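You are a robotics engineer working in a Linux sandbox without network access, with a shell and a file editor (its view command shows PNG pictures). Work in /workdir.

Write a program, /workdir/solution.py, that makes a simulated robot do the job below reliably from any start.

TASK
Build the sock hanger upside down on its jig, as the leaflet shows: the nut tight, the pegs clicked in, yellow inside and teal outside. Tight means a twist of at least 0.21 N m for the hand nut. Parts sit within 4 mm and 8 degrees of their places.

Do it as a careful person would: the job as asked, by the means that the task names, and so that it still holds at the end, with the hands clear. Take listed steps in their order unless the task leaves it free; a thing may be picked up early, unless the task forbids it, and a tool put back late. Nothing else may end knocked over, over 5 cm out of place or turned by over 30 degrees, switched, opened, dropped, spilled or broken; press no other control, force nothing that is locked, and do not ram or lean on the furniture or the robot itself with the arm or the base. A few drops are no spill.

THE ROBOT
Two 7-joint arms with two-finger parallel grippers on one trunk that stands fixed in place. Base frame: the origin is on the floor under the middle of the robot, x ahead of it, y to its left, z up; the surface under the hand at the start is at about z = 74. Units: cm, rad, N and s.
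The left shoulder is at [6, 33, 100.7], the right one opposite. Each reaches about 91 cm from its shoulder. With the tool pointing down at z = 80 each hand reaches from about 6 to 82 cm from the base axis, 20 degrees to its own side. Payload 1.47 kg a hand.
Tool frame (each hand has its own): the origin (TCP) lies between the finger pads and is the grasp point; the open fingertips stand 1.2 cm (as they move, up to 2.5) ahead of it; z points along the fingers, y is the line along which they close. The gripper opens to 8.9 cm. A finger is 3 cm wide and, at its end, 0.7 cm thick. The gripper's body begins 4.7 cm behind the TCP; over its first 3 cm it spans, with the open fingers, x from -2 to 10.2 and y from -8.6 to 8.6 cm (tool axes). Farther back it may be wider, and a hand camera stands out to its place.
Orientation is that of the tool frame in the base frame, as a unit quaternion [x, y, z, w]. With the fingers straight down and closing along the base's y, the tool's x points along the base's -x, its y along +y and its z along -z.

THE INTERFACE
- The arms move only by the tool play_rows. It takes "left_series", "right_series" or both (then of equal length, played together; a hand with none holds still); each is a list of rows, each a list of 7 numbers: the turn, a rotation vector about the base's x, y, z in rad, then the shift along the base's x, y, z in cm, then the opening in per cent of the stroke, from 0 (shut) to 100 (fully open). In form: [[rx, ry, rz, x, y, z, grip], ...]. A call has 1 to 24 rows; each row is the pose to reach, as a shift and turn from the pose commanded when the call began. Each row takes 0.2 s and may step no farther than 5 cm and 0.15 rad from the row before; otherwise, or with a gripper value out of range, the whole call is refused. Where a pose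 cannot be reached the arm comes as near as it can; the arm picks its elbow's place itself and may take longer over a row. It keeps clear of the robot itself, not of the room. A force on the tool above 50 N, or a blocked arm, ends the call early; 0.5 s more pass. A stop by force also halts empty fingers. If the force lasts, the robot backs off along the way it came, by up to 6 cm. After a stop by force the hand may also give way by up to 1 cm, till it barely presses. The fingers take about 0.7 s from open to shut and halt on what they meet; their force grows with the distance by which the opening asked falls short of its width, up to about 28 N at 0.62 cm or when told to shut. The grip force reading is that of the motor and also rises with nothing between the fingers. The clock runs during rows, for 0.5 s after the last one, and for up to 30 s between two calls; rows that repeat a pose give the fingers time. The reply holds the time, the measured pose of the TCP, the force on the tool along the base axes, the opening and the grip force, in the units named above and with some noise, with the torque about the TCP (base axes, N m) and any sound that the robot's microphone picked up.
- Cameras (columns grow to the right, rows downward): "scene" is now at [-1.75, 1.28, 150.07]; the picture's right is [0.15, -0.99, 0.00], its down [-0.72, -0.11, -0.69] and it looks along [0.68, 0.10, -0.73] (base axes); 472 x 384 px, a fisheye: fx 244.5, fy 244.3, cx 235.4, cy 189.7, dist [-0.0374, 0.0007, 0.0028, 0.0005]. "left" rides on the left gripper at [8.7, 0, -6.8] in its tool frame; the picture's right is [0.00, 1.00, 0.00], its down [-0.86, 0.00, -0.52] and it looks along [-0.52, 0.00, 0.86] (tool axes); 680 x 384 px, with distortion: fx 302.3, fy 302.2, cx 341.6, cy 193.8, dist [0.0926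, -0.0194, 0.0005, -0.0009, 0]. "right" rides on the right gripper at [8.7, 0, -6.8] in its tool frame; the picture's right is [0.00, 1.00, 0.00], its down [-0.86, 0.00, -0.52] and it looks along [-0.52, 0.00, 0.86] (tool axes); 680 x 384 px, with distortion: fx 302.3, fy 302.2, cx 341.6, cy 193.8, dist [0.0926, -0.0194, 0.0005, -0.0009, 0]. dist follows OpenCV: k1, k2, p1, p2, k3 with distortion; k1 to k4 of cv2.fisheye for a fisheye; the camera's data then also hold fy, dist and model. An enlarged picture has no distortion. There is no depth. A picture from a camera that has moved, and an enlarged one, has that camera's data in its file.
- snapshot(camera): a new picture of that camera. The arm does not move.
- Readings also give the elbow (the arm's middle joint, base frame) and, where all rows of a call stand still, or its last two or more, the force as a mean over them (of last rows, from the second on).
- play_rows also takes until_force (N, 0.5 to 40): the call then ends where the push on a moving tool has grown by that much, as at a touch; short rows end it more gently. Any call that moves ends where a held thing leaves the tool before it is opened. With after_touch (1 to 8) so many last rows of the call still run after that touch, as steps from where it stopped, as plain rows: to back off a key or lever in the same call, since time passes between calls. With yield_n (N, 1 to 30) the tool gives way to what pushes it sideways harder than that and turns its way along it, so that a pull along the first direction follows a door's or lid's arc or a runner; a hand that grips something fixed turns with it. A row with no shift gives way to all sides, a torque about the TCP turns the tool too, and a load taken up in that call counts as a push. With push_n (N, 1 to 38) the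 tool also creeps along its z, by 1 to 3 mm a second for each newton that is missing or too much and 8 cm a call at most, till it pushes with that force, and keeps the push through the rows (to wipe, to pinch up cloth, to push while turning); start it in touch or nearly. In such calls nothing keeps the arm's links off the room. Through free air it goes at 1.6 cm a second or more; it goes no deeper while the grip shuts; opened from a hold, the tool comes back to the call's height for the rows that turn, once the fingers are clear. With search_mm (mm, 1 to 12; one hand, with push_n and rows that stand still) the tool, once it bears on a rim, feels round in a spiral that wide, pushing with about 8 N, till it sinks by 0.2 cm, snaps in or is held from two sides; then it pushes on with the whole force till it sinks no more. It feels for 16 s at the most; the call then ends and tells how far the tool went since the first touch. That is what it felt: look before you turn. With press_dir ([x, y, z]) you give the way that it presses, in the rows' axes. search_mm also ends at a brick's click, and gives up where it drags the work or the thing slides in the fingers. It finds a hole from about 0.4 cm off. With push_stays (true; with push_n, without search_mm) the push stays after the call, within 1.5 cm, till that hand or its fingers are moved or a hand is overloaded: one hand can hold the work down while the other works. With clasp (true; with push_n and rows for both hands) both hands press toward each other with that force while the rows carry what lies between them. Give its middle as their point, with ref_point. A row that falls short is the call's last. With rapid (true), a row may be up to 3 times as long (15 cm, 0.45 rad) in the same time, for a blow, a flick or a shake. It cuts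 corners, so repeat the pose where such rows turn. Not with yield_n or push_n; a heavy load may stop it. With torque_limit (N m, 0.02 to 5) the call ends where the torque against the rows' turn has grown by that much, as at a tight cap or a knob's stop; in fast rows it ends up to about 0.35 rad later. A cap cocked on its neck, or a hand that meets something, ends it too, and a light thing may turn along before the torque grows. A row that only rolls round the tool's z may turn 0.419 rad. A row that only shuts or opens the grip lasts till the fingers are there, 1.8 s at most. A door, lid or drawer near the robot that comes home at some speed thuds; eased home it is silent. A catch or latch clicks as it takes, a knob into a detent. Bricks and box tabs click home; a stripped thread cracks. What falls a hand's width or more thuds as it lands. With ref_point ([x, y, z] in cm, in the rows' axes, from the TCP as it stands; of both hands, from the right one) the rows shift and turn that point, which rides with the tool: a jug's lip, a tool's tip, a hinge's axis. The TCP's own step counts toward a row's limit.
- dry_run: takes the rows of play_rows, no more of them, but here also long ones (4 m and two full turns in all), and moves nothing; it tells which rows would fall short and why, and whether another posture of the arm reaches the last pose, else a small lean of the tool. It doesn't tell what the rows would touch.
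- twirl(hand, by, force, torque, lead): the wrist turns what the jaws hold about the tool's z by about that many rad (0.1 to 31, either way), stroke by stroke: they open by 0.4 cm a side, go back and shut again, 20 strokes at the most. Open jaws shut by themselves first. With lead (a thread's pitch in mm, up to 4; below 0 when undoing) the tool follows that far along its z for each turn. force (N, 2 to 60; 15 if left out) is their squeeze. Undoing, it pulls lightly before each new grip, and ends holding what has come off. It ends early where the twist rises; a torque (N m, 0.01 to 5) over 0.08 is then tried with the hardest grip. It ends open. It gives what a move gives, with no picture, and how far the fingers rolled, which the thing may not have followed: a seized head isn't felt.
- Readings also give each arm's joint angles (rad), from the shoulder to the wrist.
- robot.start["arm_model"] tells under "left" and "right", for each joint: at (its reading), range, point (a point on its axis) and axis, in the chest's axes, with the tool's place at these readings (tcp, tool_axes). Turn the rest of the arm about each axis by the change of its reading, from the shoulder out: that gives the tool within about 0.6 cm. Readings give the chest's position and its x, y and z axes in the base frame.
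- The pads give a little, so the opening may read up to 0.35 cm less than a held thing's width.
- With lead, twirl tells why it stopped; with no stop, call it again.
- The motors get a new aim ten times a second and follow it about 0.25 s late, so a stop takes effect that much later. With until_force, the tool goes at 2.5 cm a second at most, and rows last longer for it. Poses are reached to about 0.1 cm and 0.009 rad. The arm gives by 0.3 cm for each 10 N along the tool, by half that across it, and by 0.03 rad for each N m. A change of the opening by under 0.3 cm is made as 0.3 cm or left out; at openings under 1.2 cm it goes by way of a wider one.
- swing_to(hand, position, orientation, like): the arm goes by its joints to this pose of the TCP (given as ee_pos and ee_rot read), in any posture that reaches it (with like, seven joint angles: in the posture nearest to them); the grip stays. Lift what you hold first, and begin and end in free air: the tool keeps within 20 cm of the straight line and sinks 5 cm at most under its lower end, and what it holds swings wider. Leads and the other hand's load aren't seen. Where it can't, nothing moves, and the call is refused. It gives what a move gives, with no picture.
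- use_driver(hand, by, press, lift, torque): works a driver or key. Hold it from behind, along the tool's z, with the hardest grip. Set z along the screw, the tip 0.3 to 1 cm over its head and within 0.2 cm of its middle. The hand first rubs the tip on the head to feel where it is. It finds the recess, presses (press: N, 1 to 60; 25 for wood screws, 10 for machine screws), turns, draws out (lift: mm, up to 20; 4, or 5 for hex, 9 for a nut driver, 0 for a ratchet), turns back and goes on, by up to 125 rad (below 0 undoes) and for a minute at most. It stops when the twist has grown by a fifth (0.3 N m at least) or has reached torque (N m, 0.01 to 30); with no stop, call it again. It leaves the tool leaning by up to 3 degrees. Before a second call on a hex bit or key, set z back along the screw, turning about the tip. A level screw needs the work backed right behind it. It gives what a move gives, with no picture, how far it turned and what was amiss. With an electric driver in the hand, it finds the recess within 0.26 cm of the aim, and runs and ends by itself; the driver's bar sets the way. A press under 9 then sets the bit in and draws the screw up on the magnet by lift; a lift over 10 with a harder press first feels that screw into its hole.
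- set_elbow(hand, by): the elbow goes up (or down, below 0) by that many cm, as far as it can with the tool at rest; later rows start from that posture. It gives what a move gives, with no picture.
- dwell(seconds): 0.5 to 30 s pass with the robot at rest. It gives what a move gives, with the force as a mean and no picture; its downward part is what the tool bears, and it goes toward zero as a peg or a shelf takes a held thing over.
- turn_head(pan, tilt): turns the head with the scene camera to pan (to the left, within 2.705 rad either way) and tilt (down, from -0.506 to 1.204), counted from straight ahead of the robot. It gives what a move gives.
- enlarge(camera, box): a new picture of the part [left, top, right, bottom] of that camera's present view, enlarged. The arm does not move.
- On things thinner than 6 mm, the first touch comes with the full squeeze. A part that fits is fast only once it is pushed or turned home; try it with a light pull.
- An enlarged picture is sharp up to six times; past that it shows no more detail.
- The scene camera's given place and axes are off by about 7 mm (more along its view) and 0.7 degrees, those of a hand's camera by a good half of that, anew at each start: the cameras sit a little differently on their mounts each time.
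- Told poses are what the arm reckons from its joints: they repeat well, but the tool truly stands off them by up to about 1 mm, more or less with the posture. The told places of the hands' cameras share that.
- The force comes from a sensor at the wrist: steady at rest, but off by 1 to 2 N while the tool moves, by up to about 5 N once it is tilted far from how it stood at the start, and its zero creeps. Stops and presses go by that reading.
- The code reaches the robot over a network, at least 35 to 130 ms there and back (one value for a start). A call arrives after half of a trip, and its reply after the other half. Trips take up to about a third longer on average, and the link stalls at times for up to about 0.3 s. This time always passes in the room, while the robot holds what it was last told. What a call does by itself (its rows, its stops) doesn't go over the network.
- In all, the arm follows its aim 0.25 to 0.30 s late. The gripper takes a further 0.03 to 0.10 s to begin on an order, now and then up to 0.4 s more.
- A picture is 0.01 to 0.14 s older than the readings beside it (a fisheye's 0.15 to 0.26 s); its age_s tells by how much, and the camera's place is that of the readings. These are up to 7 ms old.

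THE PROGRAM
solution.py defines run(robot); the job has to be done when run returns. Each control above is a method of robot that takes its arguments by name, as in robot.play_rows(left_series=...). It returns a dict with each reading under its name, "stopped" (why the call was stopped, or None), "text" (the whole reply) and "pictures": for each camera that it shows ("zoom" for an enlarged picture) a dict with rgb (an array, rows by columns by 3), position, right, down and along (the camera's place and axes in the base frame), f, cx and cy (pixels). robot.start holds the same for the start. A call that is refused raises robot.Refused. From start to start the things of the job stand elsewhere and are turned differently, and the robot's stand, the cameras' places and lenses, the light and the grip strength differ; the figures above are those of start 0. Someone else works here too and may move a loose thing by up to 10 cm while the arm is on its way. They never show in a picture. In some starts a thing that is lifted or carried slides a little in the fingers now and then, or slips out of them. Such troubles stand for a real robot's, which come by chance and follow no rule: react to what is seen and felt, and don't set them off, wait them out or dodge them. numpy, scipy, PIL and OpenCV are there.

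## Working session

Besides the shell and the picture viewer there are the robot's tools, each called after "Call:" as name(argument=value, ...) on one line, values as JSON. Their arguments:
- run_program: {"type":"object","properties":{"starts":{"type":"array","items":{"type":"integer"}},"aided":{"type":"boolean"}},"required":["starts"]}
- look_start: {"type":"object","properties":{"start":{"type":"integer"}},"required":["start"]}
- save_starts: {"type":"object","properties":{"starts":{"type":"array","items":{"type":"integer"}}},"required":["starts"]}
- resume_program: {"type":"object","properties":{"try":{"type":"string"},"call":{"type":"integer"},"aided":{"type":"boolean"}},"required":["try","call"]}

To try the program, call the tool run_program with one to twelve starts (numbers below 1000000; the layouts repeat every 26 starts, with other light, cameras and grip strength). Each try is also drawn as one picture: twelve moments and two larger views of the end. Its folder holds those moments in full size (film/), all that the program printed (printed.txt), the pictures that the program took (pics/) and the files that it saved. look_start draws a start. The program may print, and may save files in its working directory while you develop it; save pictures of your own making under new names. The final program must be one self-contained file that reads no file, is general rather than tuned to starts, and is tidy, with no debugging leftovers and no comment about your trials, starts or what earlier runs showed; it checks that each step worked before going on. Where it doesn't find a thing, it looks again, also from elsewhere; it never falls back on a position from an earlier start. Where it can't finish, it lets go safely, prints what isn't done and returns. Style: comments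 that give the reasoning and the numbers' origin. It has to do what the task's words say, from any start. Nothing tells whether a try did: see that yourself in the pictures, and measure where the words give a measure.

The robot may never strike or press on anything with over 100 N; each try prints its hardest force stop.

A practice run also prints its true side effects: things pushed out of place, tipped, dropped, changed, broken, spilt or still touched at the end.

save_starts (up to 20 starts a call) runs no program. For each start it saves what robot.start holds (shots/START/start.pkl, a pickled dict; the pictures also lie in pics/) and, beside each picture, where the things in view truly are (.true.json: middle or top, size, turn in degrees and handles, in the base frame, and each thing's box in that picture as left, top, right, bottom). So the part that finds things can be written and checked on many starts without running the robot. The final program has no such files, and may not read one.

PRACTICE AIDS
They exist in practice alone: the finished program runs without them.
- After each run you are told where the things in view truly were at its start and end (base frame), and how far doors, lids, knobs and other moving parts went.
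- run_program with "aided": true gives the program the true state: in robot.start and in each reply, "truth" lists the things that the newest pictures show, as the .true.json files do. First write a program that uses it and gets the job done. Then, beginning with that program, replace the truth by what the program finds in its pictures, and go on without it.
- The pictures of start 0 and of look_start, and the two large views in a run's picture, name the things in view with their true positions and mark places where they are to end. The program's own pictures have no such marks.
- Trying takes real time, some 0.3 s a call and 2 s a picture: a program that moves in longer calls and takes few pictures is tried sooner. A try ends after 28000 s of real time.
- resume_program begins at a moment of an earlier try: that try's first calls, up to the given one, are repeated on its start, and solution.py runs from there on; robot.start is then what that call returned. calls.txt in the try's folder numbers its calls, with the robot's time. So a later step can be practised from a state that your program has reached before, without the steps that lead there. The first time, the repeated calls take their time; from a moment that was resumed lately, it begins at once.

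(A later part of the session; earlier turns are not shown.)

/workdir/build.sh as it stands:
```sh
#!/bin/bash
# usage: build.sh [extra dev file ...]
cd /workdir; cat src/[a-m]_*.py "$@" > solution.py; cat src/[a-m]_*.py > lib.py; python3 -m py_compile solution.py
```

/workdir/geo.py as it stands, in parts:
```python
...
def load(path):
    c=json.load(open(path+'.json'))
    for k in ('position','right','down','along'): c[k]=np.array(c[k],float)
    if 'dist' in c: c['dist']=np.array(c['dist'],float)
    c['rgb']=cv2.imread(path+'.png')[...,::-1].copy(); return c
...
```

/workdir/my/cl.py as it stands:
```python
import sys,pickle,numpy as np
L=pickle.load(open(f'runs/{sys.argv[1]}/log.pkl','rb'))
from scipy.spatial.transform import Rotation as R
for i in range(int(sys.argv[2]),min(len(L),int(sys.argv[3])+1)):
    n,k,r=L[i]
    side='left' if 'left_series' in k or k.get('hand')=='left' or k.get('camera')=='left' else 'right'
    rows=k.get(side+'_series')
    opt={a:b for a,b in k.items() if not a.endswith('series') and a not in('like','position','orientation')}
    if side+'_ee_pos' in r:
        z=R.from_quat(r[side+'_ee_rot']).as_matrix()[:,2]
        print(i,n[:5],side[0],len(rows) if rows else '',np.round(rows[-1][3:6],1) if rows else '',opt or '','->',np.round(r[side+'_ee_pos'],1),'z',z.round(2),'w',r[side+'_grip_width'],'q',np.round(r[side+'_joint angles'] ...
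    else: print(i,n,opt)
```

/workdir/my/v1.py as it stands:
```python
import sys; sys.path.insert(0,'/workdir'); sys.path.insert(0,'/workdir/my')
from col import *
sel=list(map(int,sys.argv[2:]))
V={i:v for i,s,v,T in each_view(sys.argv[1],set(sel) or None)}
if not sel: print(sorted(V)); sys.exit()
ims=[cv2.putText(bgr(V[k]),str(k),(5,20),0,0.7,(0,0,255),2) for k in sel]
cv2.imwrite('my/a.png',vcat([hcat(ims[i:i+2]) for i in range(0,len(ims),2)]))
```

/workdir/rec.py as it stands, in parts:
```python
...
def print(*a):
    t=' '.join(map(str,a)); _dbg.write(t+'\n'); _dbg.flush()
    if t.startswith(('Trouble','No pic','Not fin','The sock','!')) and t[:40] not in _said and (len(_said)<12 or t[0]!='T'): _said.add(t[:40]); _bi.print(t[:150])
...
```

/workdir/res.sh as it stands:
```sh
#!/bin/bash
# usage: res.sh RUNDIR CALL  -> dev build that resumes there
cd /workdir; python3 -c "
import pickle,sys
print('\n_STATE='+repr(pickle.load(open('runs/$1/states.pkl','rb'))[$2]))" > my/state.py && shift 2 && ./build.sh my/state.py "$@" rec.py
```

```bash
cd /workdir && python3 - <<'EOF'
import pickle,numpy as np
L=pickle.load(open('/workdir/runs/045_start212/log.pkl','rb'))
for i in list(range(276,350)):
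    n,k,r=L[i]
    if 'left_ee_pos' in r: print(i,n[:4],'L',r['left_ee_pos'],r['left_contact_force'],r['left_grip_width'],r['left_ft_torque'],'R',r['right_contact_force'],r['right_ft_torque'][2],r.get('heard') or '')
    else:
        print(i,[(t['name'][:4],t['centre'],t['yaw'],t['tilt']) for t in r.get('truth',[]) if any(k in t['name'] for k in('arm','disc','nut'))])
print([(t['name'][:4],t['centre'],t['yaw'],t['tilt']) for t in L[275][2].get('truth',[]) if any(k in t['name'] for k in('arm','disc','nut'))])
print(L[323][2]['text'][:600])
EOF
```

```text
276 play L [38.77, 14.69, 88.91] [-0.5, 0.1, 1.6] 2.84 [0.09, -0.01, 0.01] R [-0.2, -0.4, 0.0] -0.01 
277 play L [39.68, 12.89, 84.97] [-0.5, 0.0, 1.8] 2.84 [0.11, 0.0, 0.02] R [0.0, -0.4, -0.1] -0.01 
278 play L [39.65, 12.98, 84.97] [-0.4, 0.0, 1.9] 1.2 [0.1, 0.0, 0.01] R [-0.1, -0.4, -0.1] -0.01 
279 play L [39.65, 12.98, 84.97] [-0.3, -0.2, 1.9] 1.2 [0.11, 0.01, 0.01] R [-0.1, -0.3, 0.7] -0.01 
280 play L [39.65, 12.98, 84.97] [-0.4, 0.0, 1.7] 1.2 [0.1, 0.0, 0.01] R [-0.1, -0.5, 0.0] -0.01 
281 play L [39.65, 12.98, 84.97] [-0.4, 0.1, 1.9] 1.2 [0.12, 0.02, 0.01] R [-0.2, -0.6, 0.3] -0.01 
282 play L [39.65, 12.99, 84.97] [-0.4, -0.1, 1.8] 1.2 [0.16, 0.01, 0.02] R [-0.1, -0.5, 0.2] -0.01 
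283 play L [39.65, 12.99, 84.97] [-0.3, -0.2, 1.8] 1.2 [0.14, 0.03, 0.0] R [0.1, -0.4, 0.3] -0.02 
284 play L [39.59, 12.94, 84.98] [0.6, -0.1, 3.1] 1.2 [0.01, -0.07, 0.12] R [-0.2, -0.2, 0.1] 0.01 
285 play L [39.57, 12.93, 84.98] [-0.2, -0.2, 3.8] 1.2 [0.15, 0.01, 0.03] R [0.1, -0.7, 0.0] -0.01 
286 play L [39.56, 12.94, 84.98] [-0.8, -0.2, 3.9] 1.2 [0.15, 0.02, 0.01] R [-0.4, -0.9, 0.1] -0.02 
287 play L [39.57, 12.94, 84.98] [-0.1, -0.1, 2.9] 1.2 [0.14, 0.01, 0.01] R [-0.1, -0.8, 0.0] -0.02 
288 play L [39.57, 12.94, 84.98] [-0.2, 0.0, 3.7] 1.2 [0.14, 0.02, 0.01] R [0.6, -0.7, 0.7] -0.02 
289 play L [39.62, 12.93, 84.98] [0.5, -0.3, 2.0] 1.2 [0.11, -0.02, 0.08] R [-0.4, -0.4, 0.3] 0.01 
290 play L [39.61, 12.93, 84.98] [-0.2, -0.1, 2.1] 1.2 [0.15, 0.04, 0.0] R [0.2, -0.6, 0.4] -0.02 
291 play L [39.61, 12.93, 84.98] [-0.3, 0.2, 2.5] 1.2 [0.1, 0.01, 0.0] R [-0.1, -0.8, 0.2] -0.02 
292 play L [39.61, 12.93, 84.98] [-0.4, -0.1, 2.1] 1.2 [0.15, 0.01, 0.01] R [0.0, -0.7, 0.3] -0.02 
293 play L [39.61, 12.93, 84.98] [-0.4, 0.1, 2.2] 1.2 [0.14, 0.03, 0.01] R [0.1, -1.0, 0.6] -0.02 
294 play L [39.61, 12.83, 84.99] [1.3, -2.4, 2.0] 1.2 [0.05, -0.02, 0.04] R [-1.5, 1.8, -0.1] 0.01 
295 play L [39.58, 12.93, 84.99] [-0.2, -0.4, 2.1] 1.2 [0.12, 0.04, -0.02] R [0.2, -0.7, 0.1] -0.02 
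296 play L [39.59, 12.94, 84.99] [-0.1, 0.0, 1.9] 1.2 [0.14, 0.05, 0.0] R [0.0, -0.5, -0.2] -0.02 
297 play L [39.59, 12.93, 84.99] [-0.4, 0.0, 1.9] 1.2 [0.15, 0.03, 0.0] R [0.0, -1.0, 0.1] -0.02 
298 play L [39.59, 12.93, 84.99] [-0.2, -0.1, 1.9] 1.2 [0.14, 0.04, -0.01] R [-0.3, -0.6, 0.3] -0.02 
299 play L [39.62, 12.94, 84.99] [0.7, -0.1, 2.1] 1.2 [0.13, 0.01, 0.08] R [-0.5, -0.5, 0.0] 0.0 
300 play L [39.58, 12.93, 84.99] [-0.4, -0.2, 2.2] 1.2 [0.15, 0.05, -0.01] R [-0.1, -0.6, 0.0] -0.01 
301 play L [39.6, 12.93, 84.99] [-0.3, 0.0, 2.4] 1.2 [0.16, 0.07, 0.0] R [0.9, -0.3, 0.2] -0.02 
302 play L [39.59, 12.94, 84.99] [-0.3, -0.1, 1.8] 1.2 [0.16, 0.03, 0.01] R [-0.1, -0.8, 0.1] -0.02 
303 play L [39.59, 12.94, 84.99] [-0.3, -0.1, 1.9] 1.2 [0.15, 0.03, 0.0] R [0.0, -0.7, 0.4] -0.02 
304 play L [39.6, 12.9, 84.99] [0.1, -1.3, 2.7] 1.2 [0.13, 0.02, 0.0] R [-0.7, 1.5, -0.1] -0.02 
305 play L [39.59, 12.94, 84.99] [-0.3, -0.1, 2.1] 1.2 [0.13, 0.01, 0.0] R [-0.1, -0.4, 0.2] -0.01 
306 play L [39.59, 12.94, 84.99] [-0.4, 0.2, 1.8] 1.2 [0.12, 0.01, 0.01] R [0.0, -0.9, 0.1] -0.02 
307 play L [39.6, 12.93, 84.99] [-0.5, 0.2, 2.2] 1.2 [0.12, 0.05, -0.01] R [0.0, -0.9, 0.0] -0.02 
308 play L [39.6, 12.92, 84.99] [0.1, -0.5, 1.7] 1.2 [0.12, 0.02, 0.01] R [0.2, -0.7, 0.1] -0.01 
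309 play L [39.61, 12.88, 85.03] [0.5, -1.9, 2.4] 1.2 [0.01, -0.07, 0.02] R [-1.5, 1.6, 0.1] 0.01 
310 play L [39.58, 12.95, 84.99] [-0.5, -0.1, 2.1] 1.2 [0.14, 0.01, 0.01] R [0.0, -0.6, 0.1] -0.01 
311 play L [39.59, 12.93, 84.99] [-0.6, 0.0, 2.2] 1.2 [0.13, 0.04, 0.0] R [0.2, -0.7, -0.2] -0.01 
312 play L [39.59, 12.94, 84.99] [-0.3, -0.1, 1.7] 1.2 [0.15, 0.03, 0.01] R [0.1, -0.6, -0.1] -0.01 
313 play L [39.6, 12.94, 84.99] [-0.3, -0.1, 1.7] 1.2 [0.15, 0.02, 0.01] R [0.3, -0.7, 0.0] -0.02 
314 play L [39.62, 12.94, 85.02] [0.6, 0.7, 2.4] 1.2 [0.02, -0.04, 0.1] R [0.4, -3.2, 0.3] 0.01 
315 play L [39.62, 12.94, 84.99] [1.4, 0.4, 1.6] 1.2 [0.13, -0.02, 0.17] R [-1.6, -3.6, 2.4] 0.02 
316 play L [39.58, 12.93, 84.99] [-0.3, -0.1, 1.9] 1.2 [0.13, 0.05, -0.01] R [0.2, -0.5, 0.0] -0.02 
317 play L [39.59, 12.94, 84.99] [-0.4, 0.1, 1.8] 1.2 [0.14, 0.05, 0.0] R [0.3, -0.8, -0.1] -0.01 
318 play L [39.59, 12.94, 85.0] [-0.3, 0.1, 1.7] 1.2 [0.14, 0.04, 0.0] R [-0.2, -1.0, -0.2] -0.02 
319 play L [39.59, 12.94, 84.99] [-0.1, 0.0, 1.6] 1.2 [0.14, 0.05, -0.01] R [0.6, -0.5, 0.0] -0.02 
320 play L [39.61, 12.94, 84.99] [0.4, 0.6, 1.6] 1.2 [0.11, 0.01, 0.07] R [-0.7, -2.0, 2.7] 0.02 
321 play L [39.61, 12.95, 85.0] [0.9, 0.6, 1.6] 1.2 [0.09, 0.01, 0.1] R [-0.4, -1.5, 3.0] 0.02 
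322 play L [39.58, 12.93, 84.99] [-0.3, 0.0, 1.9] 1.2 [0.13, 0.06, -0.01] R [-0.1, -0.4, 0.1] -0.01 
323 play L [39.41, 13.36, 84.81] [-3.9, 8.3, 3.3] 1.2 [0.34, 0.16, 0.04] R [0.1, -0.8, 0.0] -0.01 
324 play L [39.41, 13.36, 84.81] [-3.6, 8.1, 2.6] 1.2 [0.37, 0.18, 0.06] R [0.2, -0.8, 0.1] -0.01 
325 play L [39.4, 13.36, 84.81] [-3.9, 8.3, 2.6] 1.2 [0.26, 0.12, 0.0] R [2.7, -1.5, -0.1] 0.0 
326 play L [39.4, 13.36, 84.81] [-3.7, 8.3, 2.6] 1.2 [0.27, 0.13, -0.02] R [2.7, -1.4, 0.0] -0.01 
327 play L [39.42, 13.37, 84.81] [-3.2, 7.9, 2.5] 1.2 [0.3, 0.15, 0.05] R [0.3, -0.7, 0.1] -0.02 
328 play L [39.43, 13.37, 84.81] [-3.2, 7.7, 2.2] 1.2 [0.29, 0.12, 0.06] R [0.4, -0.8, -0.2] -0.02 
329 play L [39.43, 13.37, 84.81] [-3.0, 7.9, 2.0] 1.2 [0.31, 0.12, 0.07] R [0.2, -0.8, -0.1] -0.02 
330 play L [39.43, 13.37, 84.81] [-3.1, 8.0, 1.9] 1.2 [0.27, 0.09, 0.09] R [-0.5, -3.2, 0.9] -0.02 
331 play L [39.39, 13.37, 84.81] [-0.6, 0.4, 1.7] 1.2 [0.07, 0.09, 0.06] R [0.9, -0.1, 0.3] -0.1 
332 play L [39.41, 13.38, 84.81] [-0.4, 0.4, 1.7] 1.2 [0.08, 0.12, 0.03] R [0.2, -0.7, -0.1] -0.01 
333 play L [39.41, 13.38, 84.81] [-0.5, 0.5, 1.8] 1.2 [0.07, 0.12, 0.0] R [0.1, -0.7, -0.3] -0.02 
334 play L [39.41, 13.38, 84.81] [-0.5, 0.8, 1.8] 1.2 [0.05, 0.1, -0.02] R [0.0, -0.7, 0.0] -0.01 
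335 play L [39.41, 13.42, 84.82] [-0.6, 2.2, 1.8] 1.2 [0.09, 0.07, 0.07] R [0.6, -3.0, 0.4] 0.01 
336 play L [39.42, 13.44, 84.82] [-0.6, 2.9, 1.7] 1.2 [0.1, -0.03, 0.06] R [1.0, -3.5, 0.3] 0.05 
337 play L [39.42, 13.45, 84.82] [-0.2, 3.3, 1.7] 1.2 [0.14, 0.06, 0.07] R [-0.3, -4.9, 1.7] 0.2 
338 play L [39.42, 13.42, 84.83] [-0.3, 2.7, 1.7] 1.2 [0.11, 0.05, -0.04] R [-0.4, -3.0, 0.4] 0.23 
339 play L [39.44, 13.44, 84.83] [0.1, 2.9, 1.7] 1.2 [0.13, 0.06, 0.0] R [-0.7, -4.1, 0.5] 0.26 
340 play L [39.44, 13.45, 84.83] [0.0, 3.1, 1.8] 1.2 [0.13, 0.07, 0.0] R [-0.4, -3.6, 0.3] 0.24 
341 play L [39.43, 13.43, 84.83] [0.0, 2.6, 1.8] 1.2 [0.14, 0.06, -0.02] R [-0.3, -2.7, 0.0] 0.23 
342 play L [39.43, 13.43, 84.83] [-0.1, 2.6, 1.9] 1.2 [0.15, 0.07, 0.01] R [-0.3, -3.5, 0.2] 0.2 
343 play L [39.45, 13.42, 84.83] [0.3, 2.4, 1.8] 1.2 [0.16, 0.04, 0.06] R [-0.8, -2.8, 0.0] 0.21 
344 play L [39.45, 13.43, 84.83] [0.3, 2.5, 1.6] 1.2 [0.15, 0.04, 0.05] R [-0.4, -3.3, 0.3] 0.21 
345 play L [39.43, 13.41, 84.82] [0.2, 2.2, 1.7] 1.2 [0.16, 0.03, 0.06] R [0.2, -2.8, 0.5] 0.11 
346 play L [39.43, 13.4, 84.82] [0.2, 1.6, 1.8] 1.2 [0.16, 0.04, 0.05] R [-0.3, -1.3, 0.3] 0.11 
347 play L [39.44, 13.43, 84.82] [1.1, 2.6, 1.7] 1.2 [0.21, -0.04, 0.13] R [-1.3, -4.1, 2.0] 0.26 
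348 play L [39.45, 13.44, 84.83] [1.1, 2.9, 1.7] 1.2 [0.15, 0.04, 0.0] R [-1.6, -4.0, 0.8] 0.37 
349 play L [39.41, 13.4, 84.82] [-0.3, 1.4, 1.7] 1.2 [0.15, 0.03, 0.07] R [0.3, -0.3, -0.1] -0.02 
[('hang', [49.8, -8.8, 82.4], -64.0, 0), ('hang', [41.1, -8.2, 82.4], -123.0, 0), ('hang', [42.3, 7.2, 82.4], 114.0, 0), ('hang', [37.2, -0.1, 82.4], 176.0, 0), ('hang', [51.1, 6.3, 82.4], 55.0, 0), ('hang', [54.8, -1.7, 82.4], -5.0, 0), ('lock', [46.0, -0.9, 83.9], 65.0, 0), ('hand', [46.0, -0.9, 86.6], 142.0, 0)]
t: 714.1
left_ee_pos: [39.41, 13.36, 84.81]
left_ee_rot: [0.526, 0.823, -0.116, 0.183]
left_contact_force: [-3.9, 8.3, 3.3]
left_ft_torque: [0.34, 0.16, 0.04]
left_grip_width: 1.2
left_grasp_force: 28.1
left_joint angles: [0.257, -0.209, 0.258, 2.737, 0.913, 0.384, 1.702]
left_elbow: [4.6, 32.0, 130.39]
right_ee_pos: [45.91, -0.92, 87.09]
right_ee_rot: [0.71, -0.704, 0.0, 0.004]
right_contact_force: [0.1, -0.8, 0.0]
right_ft_torque: [0.13, 0.0, -0.01]
right_grip_width: 4.32
right_grasp_force: 0.0
right_joint angles: [0.628, 0.255, 0.052, 2.009, -0.017, 0.885, 2.251]
right_elbow: [15.92, -25.49
```

```bash
cd /workdir && python3 - <<'EOF'
import pickle,glob
for run in sorted(glob.glob('runs/03[3-9]*')+glob.glob('runs/04[0-5]*')):
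    try: L=pickle.load(open(run+'/log.pkl','rb'))
    except Exception: continue
    for i,(n,k,r) in enumerate(L):
        s=r.get('stopped')
        if s and 'passed its limit' in s:
            side='left' if 'left_series' in k else 'right'
            print(run,i,n,side,len(k.get(side+'_series',[])),{a:b for a,b in k.items() if 'series' not in a},r[side+'_ee_pos'],r[side+'_grip_width'],s[:90])
    del L
EOF
python3 my/cl.py 045_start212 350 430 | grep -v "play_ r 2 \|play_ r 1 " | cut -c1-200
```

```text
runs/033_start140 1052 play_rows right 10 {} [55.35, -15.77, 83.96] 3.41 stopped in row 5 (right hand): the force on the tool passed its limit at 50 N (the reading
runs/033_start140 1439 play_rows right 9 {} [59.9, -12.51, 83.56] 2.29 stopped in row 9 (right hand): the force on the tool passed its limit at 50 N (the reading
runs/033_start151 464 play_rows right 3 {} [51.77, -46.81, 83.4] 4.25 stopped in row 3 (right hand): the force on the tool passed its limit at 53 N (the reading
runs/041_start203 356 play_rows right 4 {} [61.07, -2.36, 89.23] 1.2 stopped in row 4 (right hand): the force on the tool passed its limit at 50 N (the reading
runs/045_start212 323 play_rows right 12 {} [45.91, -0.92, 87.09] 4.32 stopped in row 1 (left hand): the force on the tool passed its limit at 68 N (the readings
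350 play_ r 5 [0. 0. 6.]  -> [46. -1. 93.] z [ 0.  0. -1.] w 4.48 q   
351 play_ l 2 [0. 0. 0.]  -> [39.4 13.4 84.8] z [ 0.18 -0.39 -0.9 ] w 2.92 q   
352 play_ l 3 [-0.7  1.3  4.1]  -> [38.7 14.8 88.9] z [ 0.18 -0.4  -0.9 ] w 2.92 q   
353 play_ l 16 [-14.9  46.   16.1]  -> [ 23.8  60.7 105.1] z [-0. -0. -1.] w 2.92 q   
354 play_ r 7 [-6.6 -2.5 20.3]  -> [ 39.3  -3.5 113.3] z [ 0.01  0.19 -0.98] w 3.0 q   
355 snapshot {'camera': 'right'}
356 play_ r 13 [  6.7   2.6 -20.3]  -> [46.1 -0.9 93. ] z [-0.01  0.   -1.  ] w 5.68 q   
357 play_ l 16 [ 14.9 -46.1 -16.1]  -> [38.8 14.6 88.9] z [ 0.18 -0.4  -0.9 ] w 2.92 q   
358 play_ l 9 [ 0.8 -1.8 -4. ] {'until_force': 5} -> [39.6 12.8 84.9] z [ 0.18 -0.4  -0.9 ] w 2.92 q   
359 play_ l 2 [0. 0. 0.]  -> [39.6 12.9 84.9] z [ 0.18 -0.4  -0.9 ] w 1.24 q   
360 play_ r 6 [-0.1  0.  -6. ]  -> [46.  -0.9 87. ] z [-0.   -0.01 -1.  ] w 5.68 q   
362 play_ r 8 [0. 0. 0.]  -> [46.  -0.8 87. ] z [-0.01  0.   -1.  ] w 4.28 q   
365 play_ r 12 [-0.   0.   0.1]  -> [45.9 -1.1 87.2] z [-0.   -0.01 -1.  ] w 3.16 q   
367 play_ r 12 [0. 0. 0.]  -> [45.9 -1.  87.1] z [-0. -0. -1.] w 4.28 q   
370 play_ r 12 [0.  0.  0.1]  -> [46.  -1.  87.3] z [ 0.   -0.01 -1.  ] w 3.24 q   
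372 play_ r 12 [0. 0. 0.]  -> [45.8 -1.  87.3] z [-0.   -0.01 -1.  ] w 4.32 q   
375 play_ r 12 [-0.  -0.   0.1]  -> [46.  -1.1 87.5] z [-0. -0. -1.] w 3.28 q   
377 play_ r 12 [0. 0. 0.]  -> [46.  -1.  87.4] z [ 0.01 -0.   -1.  ] w 4.28 q   
380 play_ r 12 [0.  0.  0.1]  -> [46.1 -1.1 87.6] z [ 0. -0. -1.] w 3.32 q   
382 play_ r 12 [0. 0. 0.]  -> [45.9 -0.9 87.6] z [-0.01 -0.   -1.  ] w 4.32 q   
385 play_ r 12 [-0.  -0.   0.1]  -> [46.  -1.1 87.8] z [ 0.01 -0.   -1.  ] w 3.32 q   
387 play_ r 12 [0. 0. 0.]  -> [46.  -1.  87.8] z [ 0.01  0.01 -1.  ] w 4.32 q   
390 play_ r 12 [ 0.  -0.   0.1]  -> [46.1 -1.1 87.9] z [-0.  0. -1.] w 3.24 q   
392 play_ r 12 [0. 0. 0.]  -> [45.9 -1.  87.9] z [-0.    0.01 -1.  ] w 4.24 q   
395 play_ r 12 [0.  0.  0.1]  -> [46.1 -1.1 88.1] z [ 0. -0. -1.] w 3.16 q   
397 play_ r 12 [0. 0. 0.]  -> [45.9 -0.9 88. ] z [ 0.01 -0.01 -1.  ] w 4.28 q   
400 play_ r 12 [0.  0.  0.1]  -> [46.  -1.1 88.1] z [ 0.   -0.01 -1.  ] w 3.24 q   
402 play_ r 12 [0. 0. 0.]  -> [45.9 -1.  88.1] z [-0.   -0.01 -1.  ] w 4.32 q   
405 play_ r 12 [-0.  -0.   0.1]  -> [46.  -1.1 88.3] z [ 0.  0. -1.] w 3.28 q   
407 play_ r 12 [0. 0. 0.]  -> [46.  -1.  88.3] z [ 0. -0. -1.] w 4.28 q   
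410 play_ r 12 [0. 0. 0.]  -> [46.1 -1.1 88.4] z [ 0.  0. -1.] w 3.32 q   
411 play_ r 8 [0.  0.  3.6] {'until_force': 2} -> [45.9 -1.  91.9] z [ 0.    0.01 -1.  ] w 3.32 q   
412 play_ l 2 [0. 0. 0.]  -> [39.6 12.8 84.9] z [ 0.18 -0.4  -0.9 ] w 2.84 q   
413 play_ l 3 [-0.9  1.8  4.1]  -> [38.7 14.7 89. ] z [ 0.18 -0.4  -0.9 ] w 2.84 q   
414 play_ l 16 [-14.9  46.1  16. ]  -> [ 23.8  60.7 105. ] z [ 0.   -0.01 -1.  ] w 2.84 q   
415 play_ r 6 [0. 0. 3.] {'until_force': 5} -> [45.9 -0.9 95. ] z [ 0.    0.01 -1.  ] w 3.32 q   
416 play_ r 5 [-9.1  6.6 -4.3]  -> [36.8  5.7 90.7] z [ 0.01 -0.   -1.  ] w 3.32 q   
417 play_ r 5 [-0. -0. -3.] {'until_force': 8} -> [36.8  5.6 87.7] z [ 0.01  0.01 -1.  ] w 3.32 q   
418 snapshot {'camera': 'right'}
419 play_ r 3 [ 0.2  0.1 -2.4]  -> [37.   5.7 85.3] z [ 0.01  0.01 -1.  ] w 3.32 q   
420 play_ r 8 [ 0.  -0.  -1.8] {'until_force': 3} -> [37.   5.7 84.2] z [ 0.01 -0.   -1.  ] w 3.32 q  stopped in row 7 (right hand): the force on the tool changed by as much as was asked; the  
422 play_ r 5 [0. 0. 6.]  -> [37.1  5.7 90.2] z [ 0.01 -0.   -1.  ] w 4.52 q   
423 snapshot {'camera': 'right'}
424 play_ r 12 [13.3 -8.5 23.5]  -> [ 50.4  -2.8 113.8] z [-0.24  0.25 -0.94] w 3.0 q   
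425 snapshot {'camera': 'right'}
426 play_ r 6 [-11.3  -0.4 -12.2]  -> [ 39.1  -3.2 101.5] z [-0.15  0.25 -0.96] w 3.0 q   
427 snapshot {'camera': 'right'}
428 snapshot {'camera': 'scene'}
429 play_ r 5 [ -2.4   8.9 -12.5]  -> [36.7  5.8 89. ] z [ 0.  0. -1.] w 5.0 q   
430 snapshot {'camera': 'right'}
```

```bash
cd /workdir && ./res.sh 041_start218 459
```

```text
(no output)
```

Call:
resume_program(try="041_start218", call=459, aided=true)

```text
start 218: the program ran to its end; ended at 859 s after 51 calls; force stops 0; side effects: none; picture: runs/046_start218/film.png
truly, at the start (base frame, cm): hanger arm middle [34.6, 41.8, 74.7], turned 165.0 degrees; hanger arm middle [39.2, 28.8, 74.7], turned -4.0 degrees; hanger arm middle [62.1, 33.1, 74.7], turned -7.0 degrees; hanger arm middle [28.6, 29.3, 74.7], turned -98.0 degrees; hanger arm middle [49.8, 32.4, 74.7], turned 102.0 degrees; hanger arm middle [66.2, 20.6, 74.7], turned -175.0 degrees; locking disc middle [51.4, -38.1, 74.8], turned 146.0 degrees; hand nut middle [38.5, -35.2, 74.7], turned 14.0 degrees; yellow swivel peg middle [37.4, -12.4, 78.3], turned -115.0 degrees; yellow swivel peg middle [35.5, -16.5, 78.3], turned -115.0 degrees; yellow swivel peg middle [33.6, -20.5, 78.3], turned -115.0 degrees; yellow swivel peg middle [41.2, -14.1, 78.3], turned -115.0 degrees; yellow swivel peg middle [39.3, -18.2, 78.3], turned -115.0 degrees; yellow swivel peg middle [37.4, -22.3, 78.3], turned -115.0 degrees; teal swivel peg middle [45.0, -15.9, 78.3], turned -115.0 degrees; teal swivel peg middle [43.1, -20.0, 78.3], turned -115.0 degrees
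truly, at the end (base frame, cm): hanger arm middle [38.3, 8.5, 82.4], turned 150.0 degrees; hanger arm middle [53.5, -0.5, 82.4], turned -30.0 degrees; hanger arm middle [53.6, 8.3, 82.4], turned 30.0 degrees; hanger arm middle [38.2, -0.3, 82.4], turned -150.0 degrees; hanger arm middle [46.0, 12.8, 82.4], turned 91.0 degrees; hanger arm middle [45.8, -4.9, 82.4], turned -90.0 degrees; locking disc middle [45.9, 4.0, 83.9], turned -155.0 degrees; hand nut middle [45.9, 4.0, 85.4], turned 71.0 degrees; yellow swivel peg middle [38.6, 8.3, 85.9], turned -31.0 degrees; yellow swivel peg middle [38.5, -0.1, 85.9], turned -150.0 degrees; yellow swivel peg middle [45.8, -4.6, 85.9], turned -91.0 degrees; yellow swivel peg middle [46.0, 12.4, 85.9], turned -90.0 degrees; yellow swivel peg middle [53.2, -0.4, 85.9], turned -30.0 degrees; yellow swivel peg middle [53.3, 8.1, 85.9], turned -150.0 degrees; teal swivel peg middle [58.5, 11.1, 85.9], turned -150.0 degrees; teal swivel peg middle [39.9, -9.2, 74.6], turned -85.0 degrees
Not finished: no teal peg can be reached. Still to be fitted: 1 x teal peg
```

```bash
cd /workdir; cut -c1-230 runs/046_start218/dbg.txt; python3 my/cl.py 046_start218 1 52 | cut -c1-200; python3 - <<'EOF'
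import pickle
L=pickle.load(open('/workdir/runs/046_start218/log.pkl','rb'))
for i,(n,k,r) in enumerate(L):
    T=[(t['centre'],t['yaw'],t['tilt']) for t in r.get('truth',[]) if 'teal' in t['name'] and t['centre'][2]<80]
    if n=='snapshot': print(i,T)
EOF
```

```text
@ 460 teal peg cpu 2
  stray 1 [41.87 -8.71 74.6 ] [-0. -1. -0.] flat 0.89 free 0.89 [[0.89, 1.26]]
drag teal peg right [41.9 -8.7 74.6] [ 6.9 -4.   0. ] lean 1.12
  stray 1 [42.37 -9.26 74.82] [ 1.   -0.   -0.08] flat 0.81 free 0.73 [[0.81, 0.69]]
drag teal peg right [42.4 -9.3 74.8] [-5.  0.  0.] lean 1.12
  stray 1 [39.7  -9.4  74.77] [ 1.    0.   -0.08] flat 0.79 free 0.82 [[0.79, 0.68]]
drag teal peg right [39.7 -9.4 74.8] [-2.4  0.6  0. ] lean 0.95
  stray 1 [39.92 -9.23 74.6 ] [ 0. -1. -0.] flat 0.85 free 0.81 [[0.85, 1.41]]
  stray 2 [39.92 -9.22 74.6 ] [ 0. -1.  0.] flat 1.70 free 1.67 [[0.86, 1.4], [0.85, 1.17]]
  stray 3 [39.92 -9.21 74.6 ] [ 0. -1. -0.] flat 2.53 free 2.50 [[0.85, 1.41], [0.85, 1.18], [0.83, 0.91]]
  stray 3 [40.04 -9.21 74.6 ] [ 0. -1.  0.] flat 2.59 free 2.51 [[0.86, 1.16], [0.84, 0.9], [0.89, 1.35]]
  stray 3 [40.04 -9.21 74.6 ] [ 0. -1. -0.] flat 2.61 free 2.55 [[0.85, 0.9], [0.89, 1.34], [0.88, 1.22]]
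  stray 3 [40.01 -9.23 74.6 ] [ 0. -1.  0.] flat 2.62 free 2.61 [[0.88, 1.33], [0.87, 1.22], [0.88, 1.25]]
Traceback (most recent call last):
  File "solution.py", line 2454, in build
    self.assemble()
    ~~~~~~~~~~~~~^^
  File "solution.py", line 2433, in assemble
    self.place(*self.pick(kind))
                ~~~~~~~~~^^^^^^
  File "solution.py", line 2495, in _tr
    print('@',_dump(self),kind.name,'cpu %.0f'%_tm.process_time()); return _transfer(self,kind)
                                                                           ~~~~~~~~~^^^^^^^^^^^
  File "solution.py", line 2101, in pick
    bench, plan = self.bench, self.approach(kind)
                              ~~~~~~~~~~~~~^^^^^^
  File "solution.py", line 2084, in approach
    plan = self.plan(kind)
  File "solution.py", line 2060, in plan
    raise Stuck(f'no {kind.name} can be reached')
<run_path>.Stuck: no teal peg can be reached

Not finished: no teal peg can be reached. Still to be fitted: 1 x teal peg
1 dwell r   {'seconds': 0.5} -> [33.3 11.1 94.9] z [-0.   -0.01 -1.  ] w 2.4 q   
2 play_ r 13 [  6.2 -26.   -8.5]  -> [ 39.5 -15.   86.4] z [ 0.1   0.48 -0.87] w 3.01 q   
3 snapshot {'camera': 'right'}
4 play_ r 18 [-1.1  1.4  0.4]  -> [ 38.3 -13.6  86.8] z [ 0.22  0.38 -0.9 ] w 3.01 q   
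5 snapshot {'camera': 'right'}
6 play_ r 20 [ 0.1 -1.6 -3.8]  -> [ 38.4 -15.2  82.9] z [ 0.1   0.7  -0.71] w 0.0 q   
7 play_ r 19 [ 3.7  0.4 -3.3]  -> [ 42.2 -14.7  79.6] z [-0.    0.9  -0.43] w 0.0 q   
8 play_ r 4 [-0.1  2.7 -1.3]  -> [ 42.  -12.1  78.3] z [-0.01  0.9  -0.43] w 0.0 q   
9 play_ r 4 [ 0.1  1.4 -0.7] {'until_force': 2} -> [ 42.1 -10.6  77.6] z [ 0.    0.9  -0.44] w 0.0 q   
10 play_ r 3 [ 0.  -0.1 -0.7] {'until_force': 2} -> [ 42.1 -10.7  77.6] z [ 0.    0.9  -0.44] w 0.0 q  stopped in row 2 (right hand): the force on the tool changed by as much as was asked; the  
11 play_ r 16 [ 6.9 -4.   0. ] {'push_n': 2.5, 'press_dir': [0, 0, -1]} -> [ 49.1 -14.6  77. ] z [ 0.01  0.9  -0.44] w 0.0 q   
12 play_ r 2 [0. 0. 3.]  -> [ 49.  -14.7  79.8] z [ 0.01  0.9  -0.44] w 0.0 q   
13 play_ r 11 [ 0.4 -2.   7.5]  -> [ 49.5 -16.7  87.3] z [-0.12  0.29 -0.95] w 3.01 q   
14 snapshot {'camera': 'right'}
15 play_ r 20 [1.  4.2 6. ]  -> [ 50.5 -12.4  93.4] z [-0.21  0.   -0.98] w 3.01 q   
16 play_ r 3 [-0.  -0.  -5.6]  -> [ 50.4 -12.5  87.8] z [-0.21  0.   -0.98] w 3.01 q   
17 snapshot {'camera': 'right'}
18 play_ r 7 [-1.8 -4.9 10.7]  -> [ 48.6 -17.4  98.4] z [ 0.17  0.1  -0.98] w 3.01 q   
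19 snapshot {'camera': 'right'}
20 play_ r 20 [ -5.7   1.7 -13.9]  -> [ 42.9 -15.7  84.5] z [-0.16  0.75 -0.65] w 0.0 q   
21 play_ r 7 [-1.2  0.7 -4.4]  -> [ 41.8 -15.   80. ] z [-0.23  0.87 -0.44] w 0.0 q   
22 play_ r 3 [-0.7  2.6 -1.3]  -> [ 41.  -12.4  78.8] z [-0.23  0.87 -0.44] w 0.0 q   
23 play_ r 4 [-0.3  1.2 -0.7] {'until_force': 2} -> [ 40.7 -11.1  78.2] z [-0.23  0.87 -0.44] w 0.0 q   
24 play_ r 3 [ 0.   0.  -0.7] {'until_force': 2} -> [ 40.7 -11.   77.6] z [-0.24  0.87 -0.43] w 0.0 q  stopped in row 3 (right hand): the force on the tool changed by as much as was asked; the  
25 play_ r 10 [-5.  0.  0.] {'push_n': 2.5, 'press_dir': [0, 0, -1]} -> [ 35.7 -11.1  77.6] z [-0.24  0.87 -0.43] w 0.0 q   
26 play_ r 2 [0. 0. 3.]  -> [ 35.7 -11.2  80.6] z [-0.24  0.87 -0.43] w 0.0 q   
27 play_ r 20 [ 0.9 -0.9  7.3]  -> [ 36.6 -12.   87.9] z [ 0.    0.19 -0.98] w 3.01 q   
28 play_ r 1 [0. 0. 0.]  -> [ 36.7 -11.9  87.9] z [ 0.    0.19 -0.98] w 3.01 q   
29 snapshot {'camera': 'right'}
30 play_ r 11 [ 0.3 -3.7 -1.3]  -> [ 37.  -15.7  86.6] z [-0.04  0.46 -0.89] w 3.01 q   
31 snapshot {'camera': 'right'}
32 play_ r 20 [ 0.7  1.5 -5.3]  -> [ 37.7 -14.2  81.3] z [-0.21  0.78 -0.58] w 0.0 q   
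33 play_ r 1 [0. 0. 0.]  -> [ 37.7 -14.2  81.3] z [-0.21  0.78 -0.58] w 0.0 q   
34 play_ r 3 [-0.6  2.4 -1.7]  -> [ 37.1 -11.8  79.6] z [-0.21  0.79 -0.58] w 0.0 q   
35 play_ r 4 [-0.3  1.1 -0.9] {'until_force': 2} -> [ 36.8 -10.7  78.8] z [-0.21  0.79 -0.58] w 0.0 q   
36 play_ r 3 [-0.   0.  -0.7] {'until_force': 2} -> [ 36.8 -10.6  78. ] z [-0.21  0.79 -0.58] w 0.0 q   
37 play_ r 6 [-2.4  0.6  0. ] {'push_n': 2.5, 'press_dir': [0, 0, -1]} -> [ 34.4 -10.   77.9] z [-0.21  0.78 -0.59] w 0.0 q   
38 play_ r 2 [0. 0. 3.]  -> [ 34.4 -10.   80.9] z [-0.21  0.79 -0.58] w 0.0 q   
39 play_ r 9 [ 3.1 -2.7  6.7]  -> [ 37.5 -12.7  87.6] z [ 0.05  0.31 -0.95] w 3.01 q   
40 snapshot {'camera': 'right'}
41 play_ r 10 [-1.5  5.4  0.3]  -> [36.  -7.2 87.9] z [ 0.17 -0.09 -0.98] w 3.01 q   
42 snapshot {'camera': 'right'}
43 play_ r 10 [ 0.7 -3.2 -0.1]  -> [ 36.8 -10.4  87.8] z [ 0.17  0.11 -0.98] w 3.01 q   
44 snapshot {'camera': 'right'}
45 play_ r 10 [-1.5 -0.2 -0.3]  -> [ 35.3 -10.7  87.5] z [ 0.29  0.12 -0.95] w 3.01 q   
46 snapshot {'camera': 'right'}
47 play_ r 6 [1.3 1.6 0.3]  -> [36.6 -9.1 87.8] z [ 0.2   0.01 -0.98] w 3.01 q   
48 snapshot {'camera': 'right'}
49 play_ r 10 [-0.2 -5.1 -1. ]  -> [ 36.4 -14.3  86.8] z [ 0.22  0.38 -0.9 ] w 3.01 q   
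50 snapshot {'camera': 'right'}
51 play_ r 16 [-12.5 -46.5  18.3]  -> [ 23.8 -60.8 105.2] z [ 0.    0.01 -1.  ] w 3.01 q   
3 [([41.9, -8.8, 74.6], -96.0, 90)]
5 [([41.9, -8.8, 74.6], -96.0, 90)]
14 [([42.2, -9.1, 74.6], -85.0, 90)]
17 [([42.2, -9.1, 74.6], -85.0, 90)]
19 [([42.2, -9.1, 74.6], -85.0, 90)]
29 [([39.9, -9.2, 74.6], -85.0, 90)]
31 [([39.9, -9.2, 74.6], -85.0, 90)]
40 [([39.9, -9.2, 74.6], -85.0, 90)]
42 [([39.9, -9.2, 74.6], -85.0, 90)]
44 [([39.9, -9.2, 74.6], -85.0, 90)]
46 [([39.9, -9.2, 74.6], -85.0, 90)]
48 [([39.9, -9.2, 74.6], -85.0, 90)]
50 [([39.9, -9.2, 74.6], -85.0, 90)]
```

```bash
cd /workdir && python3 - <<'EOF'
import pickle
L=pickle.load(open('/workdir/runs/046_start218/log.pkl','rb'))
for i in [7,8,9,10,11,12,21,22,23,24,25,26,34,35,36,37,38]:
    n,k,r=L[i]; print(i,r['t'],r['right_ee_pos'],r['right_contact_force'],r['right_ft_torque'],r.get('heard') or '')
EOF
python3 my/v1.py runs/046_start218 3 5 14 31; grep -h -A1 "^drag" runs/0[34]*/dbg.txt | cut -c1-120 | head -60
```

```text
7 766.5 [42.2, -14.74, 79.61] [-0.3, -0.2, 0.5] [-0.04, -0.04, -0.09] 
8 767.8 [42.05, -12.1, 78.28] [-0.3, -0.2, 0.4] [-0.03, -0.05, -0.08] 
9 769.2 [42.09, -10.62, 77.62] [-0.4, 0.1, 1.0] [-0.05, -0.05, -0.09] 
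10 770.2 [42.1, -10.66, 77.62] [-0.3, -0.3, 1.1] [-0.06, -0.04, -0.08] 
11 774.0 [49.1, -14.58, 76.95] [-2.0, 2.1, 5.2] [-0.41, 0.05, -0.31] 
12 774.9 [49.04, -14.69, 79.84] [-0.3, -0.4, 0.4] [-0.03, -0.03, -0.08] 
21 796.5 [41.75, -15.04, 80.04] [-0.4, 0.0, 0.4] [-0.04, -0.05, -0.11] 
22 797.7 [40.99, -12.36, 78.81] [-0.4, -0.1, 0.4] [-0.03, -0.05, -0.12] 
23 799.1 [40.68, -11.13, 78.17] [-0.2, 0.2, 0.5] [-0.05, -0.04, -0.07] 
24 800.5 [40.73, -11.04, 77.6] [-0.3, -0.1, 0.9] [-0.01, -0.05, -0.12] 
25 803.1 [35.69, -11.1, 77.6] [1.2, 0.7, 2.2] [-0.03, -0.06, -0.1] 
26 804.0 [35.68, -11.15, 80.59] [-0.4, 0.1, 0.4] [-0.04, -0.05, -0.11] 
34 823.6 [37.09, -11.78, 79.62] [-0.4, -0.2, 0.6] [-0.04, -0.06, -0.1] 
35 825.0 [36.82, -10.7, 78.78] [-0.3, 0.0, 0.3] [-0.02, -0.04, -0.09] 
36 826.2 [36.84, -10.58, 78.02] [-0.5, -0.1, 0.5] [-0.05, -0.06, -0.11] 
37 827.9 [34.4, -10.04, 77.9] [1.0, -1.1, 3.1] [-0.26, -0.3, -0.07] 
38 828.9 [34.35, -9.99, 80.86] [-0.7, 0.1, 0.3] [-0.03, -0.06, -0.13] 
drag bar left [53.3  4.2 82.4] [-2.2 -1.2  0. ] lean 0.00
pick bar left [54.81  6.11 82.38] -43.5 lean 0.30 open 2.9 cost 0.8 seat None t 826.8
--
drag yellow peg right [ 60.5 -25.8  76. ] [8. 0. 0.] lean 0.00
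pick yellow peg right [ 62.34 -25.    75.35] -89.2 lean 0.30 open 4.6 cost 12.5 seat None t 791.3
--
drag teal peg right [ 56.6 -23.2  76. ] [-1.3 -2.2  0. ] lean 0.00
drag teal peg right [ 62.  -23.9  75.7] [ 4.3 -2.5  0. ] lean 0.00
drag teal peg right [ 62.9 -28.5  75.7] [2.5 0.  0. ] lean 0.00
drag teal peg right [ 61.  -21.7  76. ] [ 4.  -6.9  0. ] lean 0.50
drag teal peg right [ 61.2 -22.7  75.8] [ 6.9 -4.   0. ] lean 0.00
drag teal peg right [ 59.9 -22.1  76. ] [ 6.9 -4.   0. ] lean 0.00
! given up: no teal peg can be reached []
--
drag teal peg right [ 42.6 -17.6  76. ] [2.5 0.  0. ] lean 0.00
drag teal peg right [ 47.8 -13.8  75.5] [ 6.9 -4.   0. ] lean 0.25
Trouble: no free way
--
drag teal peg right [ 47.1 -13.   75.5] [ 6.9 -4.   0. ] lean 0.00
pick teal peg left [ 54.56 -15.71  74.77] 50.1 lean 0.60 open 2.9 cost 0.9 seat None t 1232.2
--
drag teal peg right [ 51.4 -18.1  74.8] [2.5 0.  0. ] lean 0.00
Trouble: stopped in row 5 (right hand): the force on the tool passed its limit at 50 N (the readings are from after the 
--
drag teal peg right [ 52.3 -17.9  74.8] [2.5 0.  0. ] lean 0.00
pick teal peg right [ 60.12 -11.32  74.6 ] -43.9 lean 0.60 open 4.2 cost 10.7 seat None t 2441.9
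--
drag yellow peg right [ 53.8 -10.   82.4] [ 1.3 -2.2  0. ] lean 0.00
drag yellow peg right [ 54.1 -10.9  82.4] [ 1.3 -2.2  0. ] lean 0.00
pick yellow peg right [ 54.41 -11.32  82.45] 88.4 lean 0.15 open 2.2 cost 1.1 seat None t 791.5
--
drag yellow peg right [ 58.  -18.6  74.6] [ 4.  -6.9  0. ] lean 1.00
pick yellow peg right [ 61.46 -24.59  74.6 ] -131.1 lean 0.75 open 3.7 cost 10.3 seat 0 t 659.4
--
drag teal peg right [ 47.8 -19.6  74.6] [ 6.9 -4.   0. ] lean 1.00
pick teal peg left [ 56.75 -31.28  74.6 ] 61.6 lean 1.05 open 4.2 cost 11.4 seat 1 t 912.1
--
drag teal peg right [ 47.8 -19.7  74.6] [ 6.9 -4.   0. ] lean 1.00
Trouble: no free way
--
drag yellow peg right [ 38.5 -13.9  76. ] [-0. -8.  0.] lean 0.00
Trouble: a pose is out of reach
--
drag teal peg right [ 75.  -20.   74.8] [-0. -8.  0.] lean 0.75
drag teal peg right [ 75.1 -20.8  74.8] [-0. -8.  0.] lean 0.50
drag teal peg right [ 75.  -20.7  74.8] [-0. -8.  0.] lean 0.75
drag teal peg right [ 75.1 -20.8  74.8] [-0. -8.  0.] lean 0.75
drag teal peg right [ 75.  -20.8  74.8] [-0. -8.  0.] lean 0.50
! given up: no teal peg can be reached []
--
drag yellow peg right [ 42.8 -29.2  74.8] [-2.2 -1.2  0. ] lean 0.00
pick yellow peg right [ 42.49 -29.54  74.77] 85.8 lean 0.15 open 2.2 cost 1.7 seat None t 2167.8
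--
drag yellow peg right [ 33.9 -33.8  76. ] [-2.5  0.   0. ] lean 0.00
Trouble: a pose is out of reach
--
drag teal peg right [41.9 -8.7 74.6] [ 6.9 -4.   0. ] lean 1.12
  stray 1 [42.37 -9.26 74.82] [ 1.   -0.   -0.08] flat 0.81 free 0.73 [[0.81, 0.69]]
drag teal peg right [42.4 -9.3 74.8] [-5.  0.  0.] lean 1.12
  stray 1 [39.7  -9.4  74.77] [ 1.    0.   -0.08] flat 0.79 free 0.82 [[0.79, 0.68]]Traceback (most recent call last):
  File "/workdir/my/v1.py", line 6, in <module>
    ims=[cv2.putText(bgr(V[k]),str(k),(5,20),0,0.7,(0,0,255),2) for k in sel]
                         ~^^^
KeyError: 3
```

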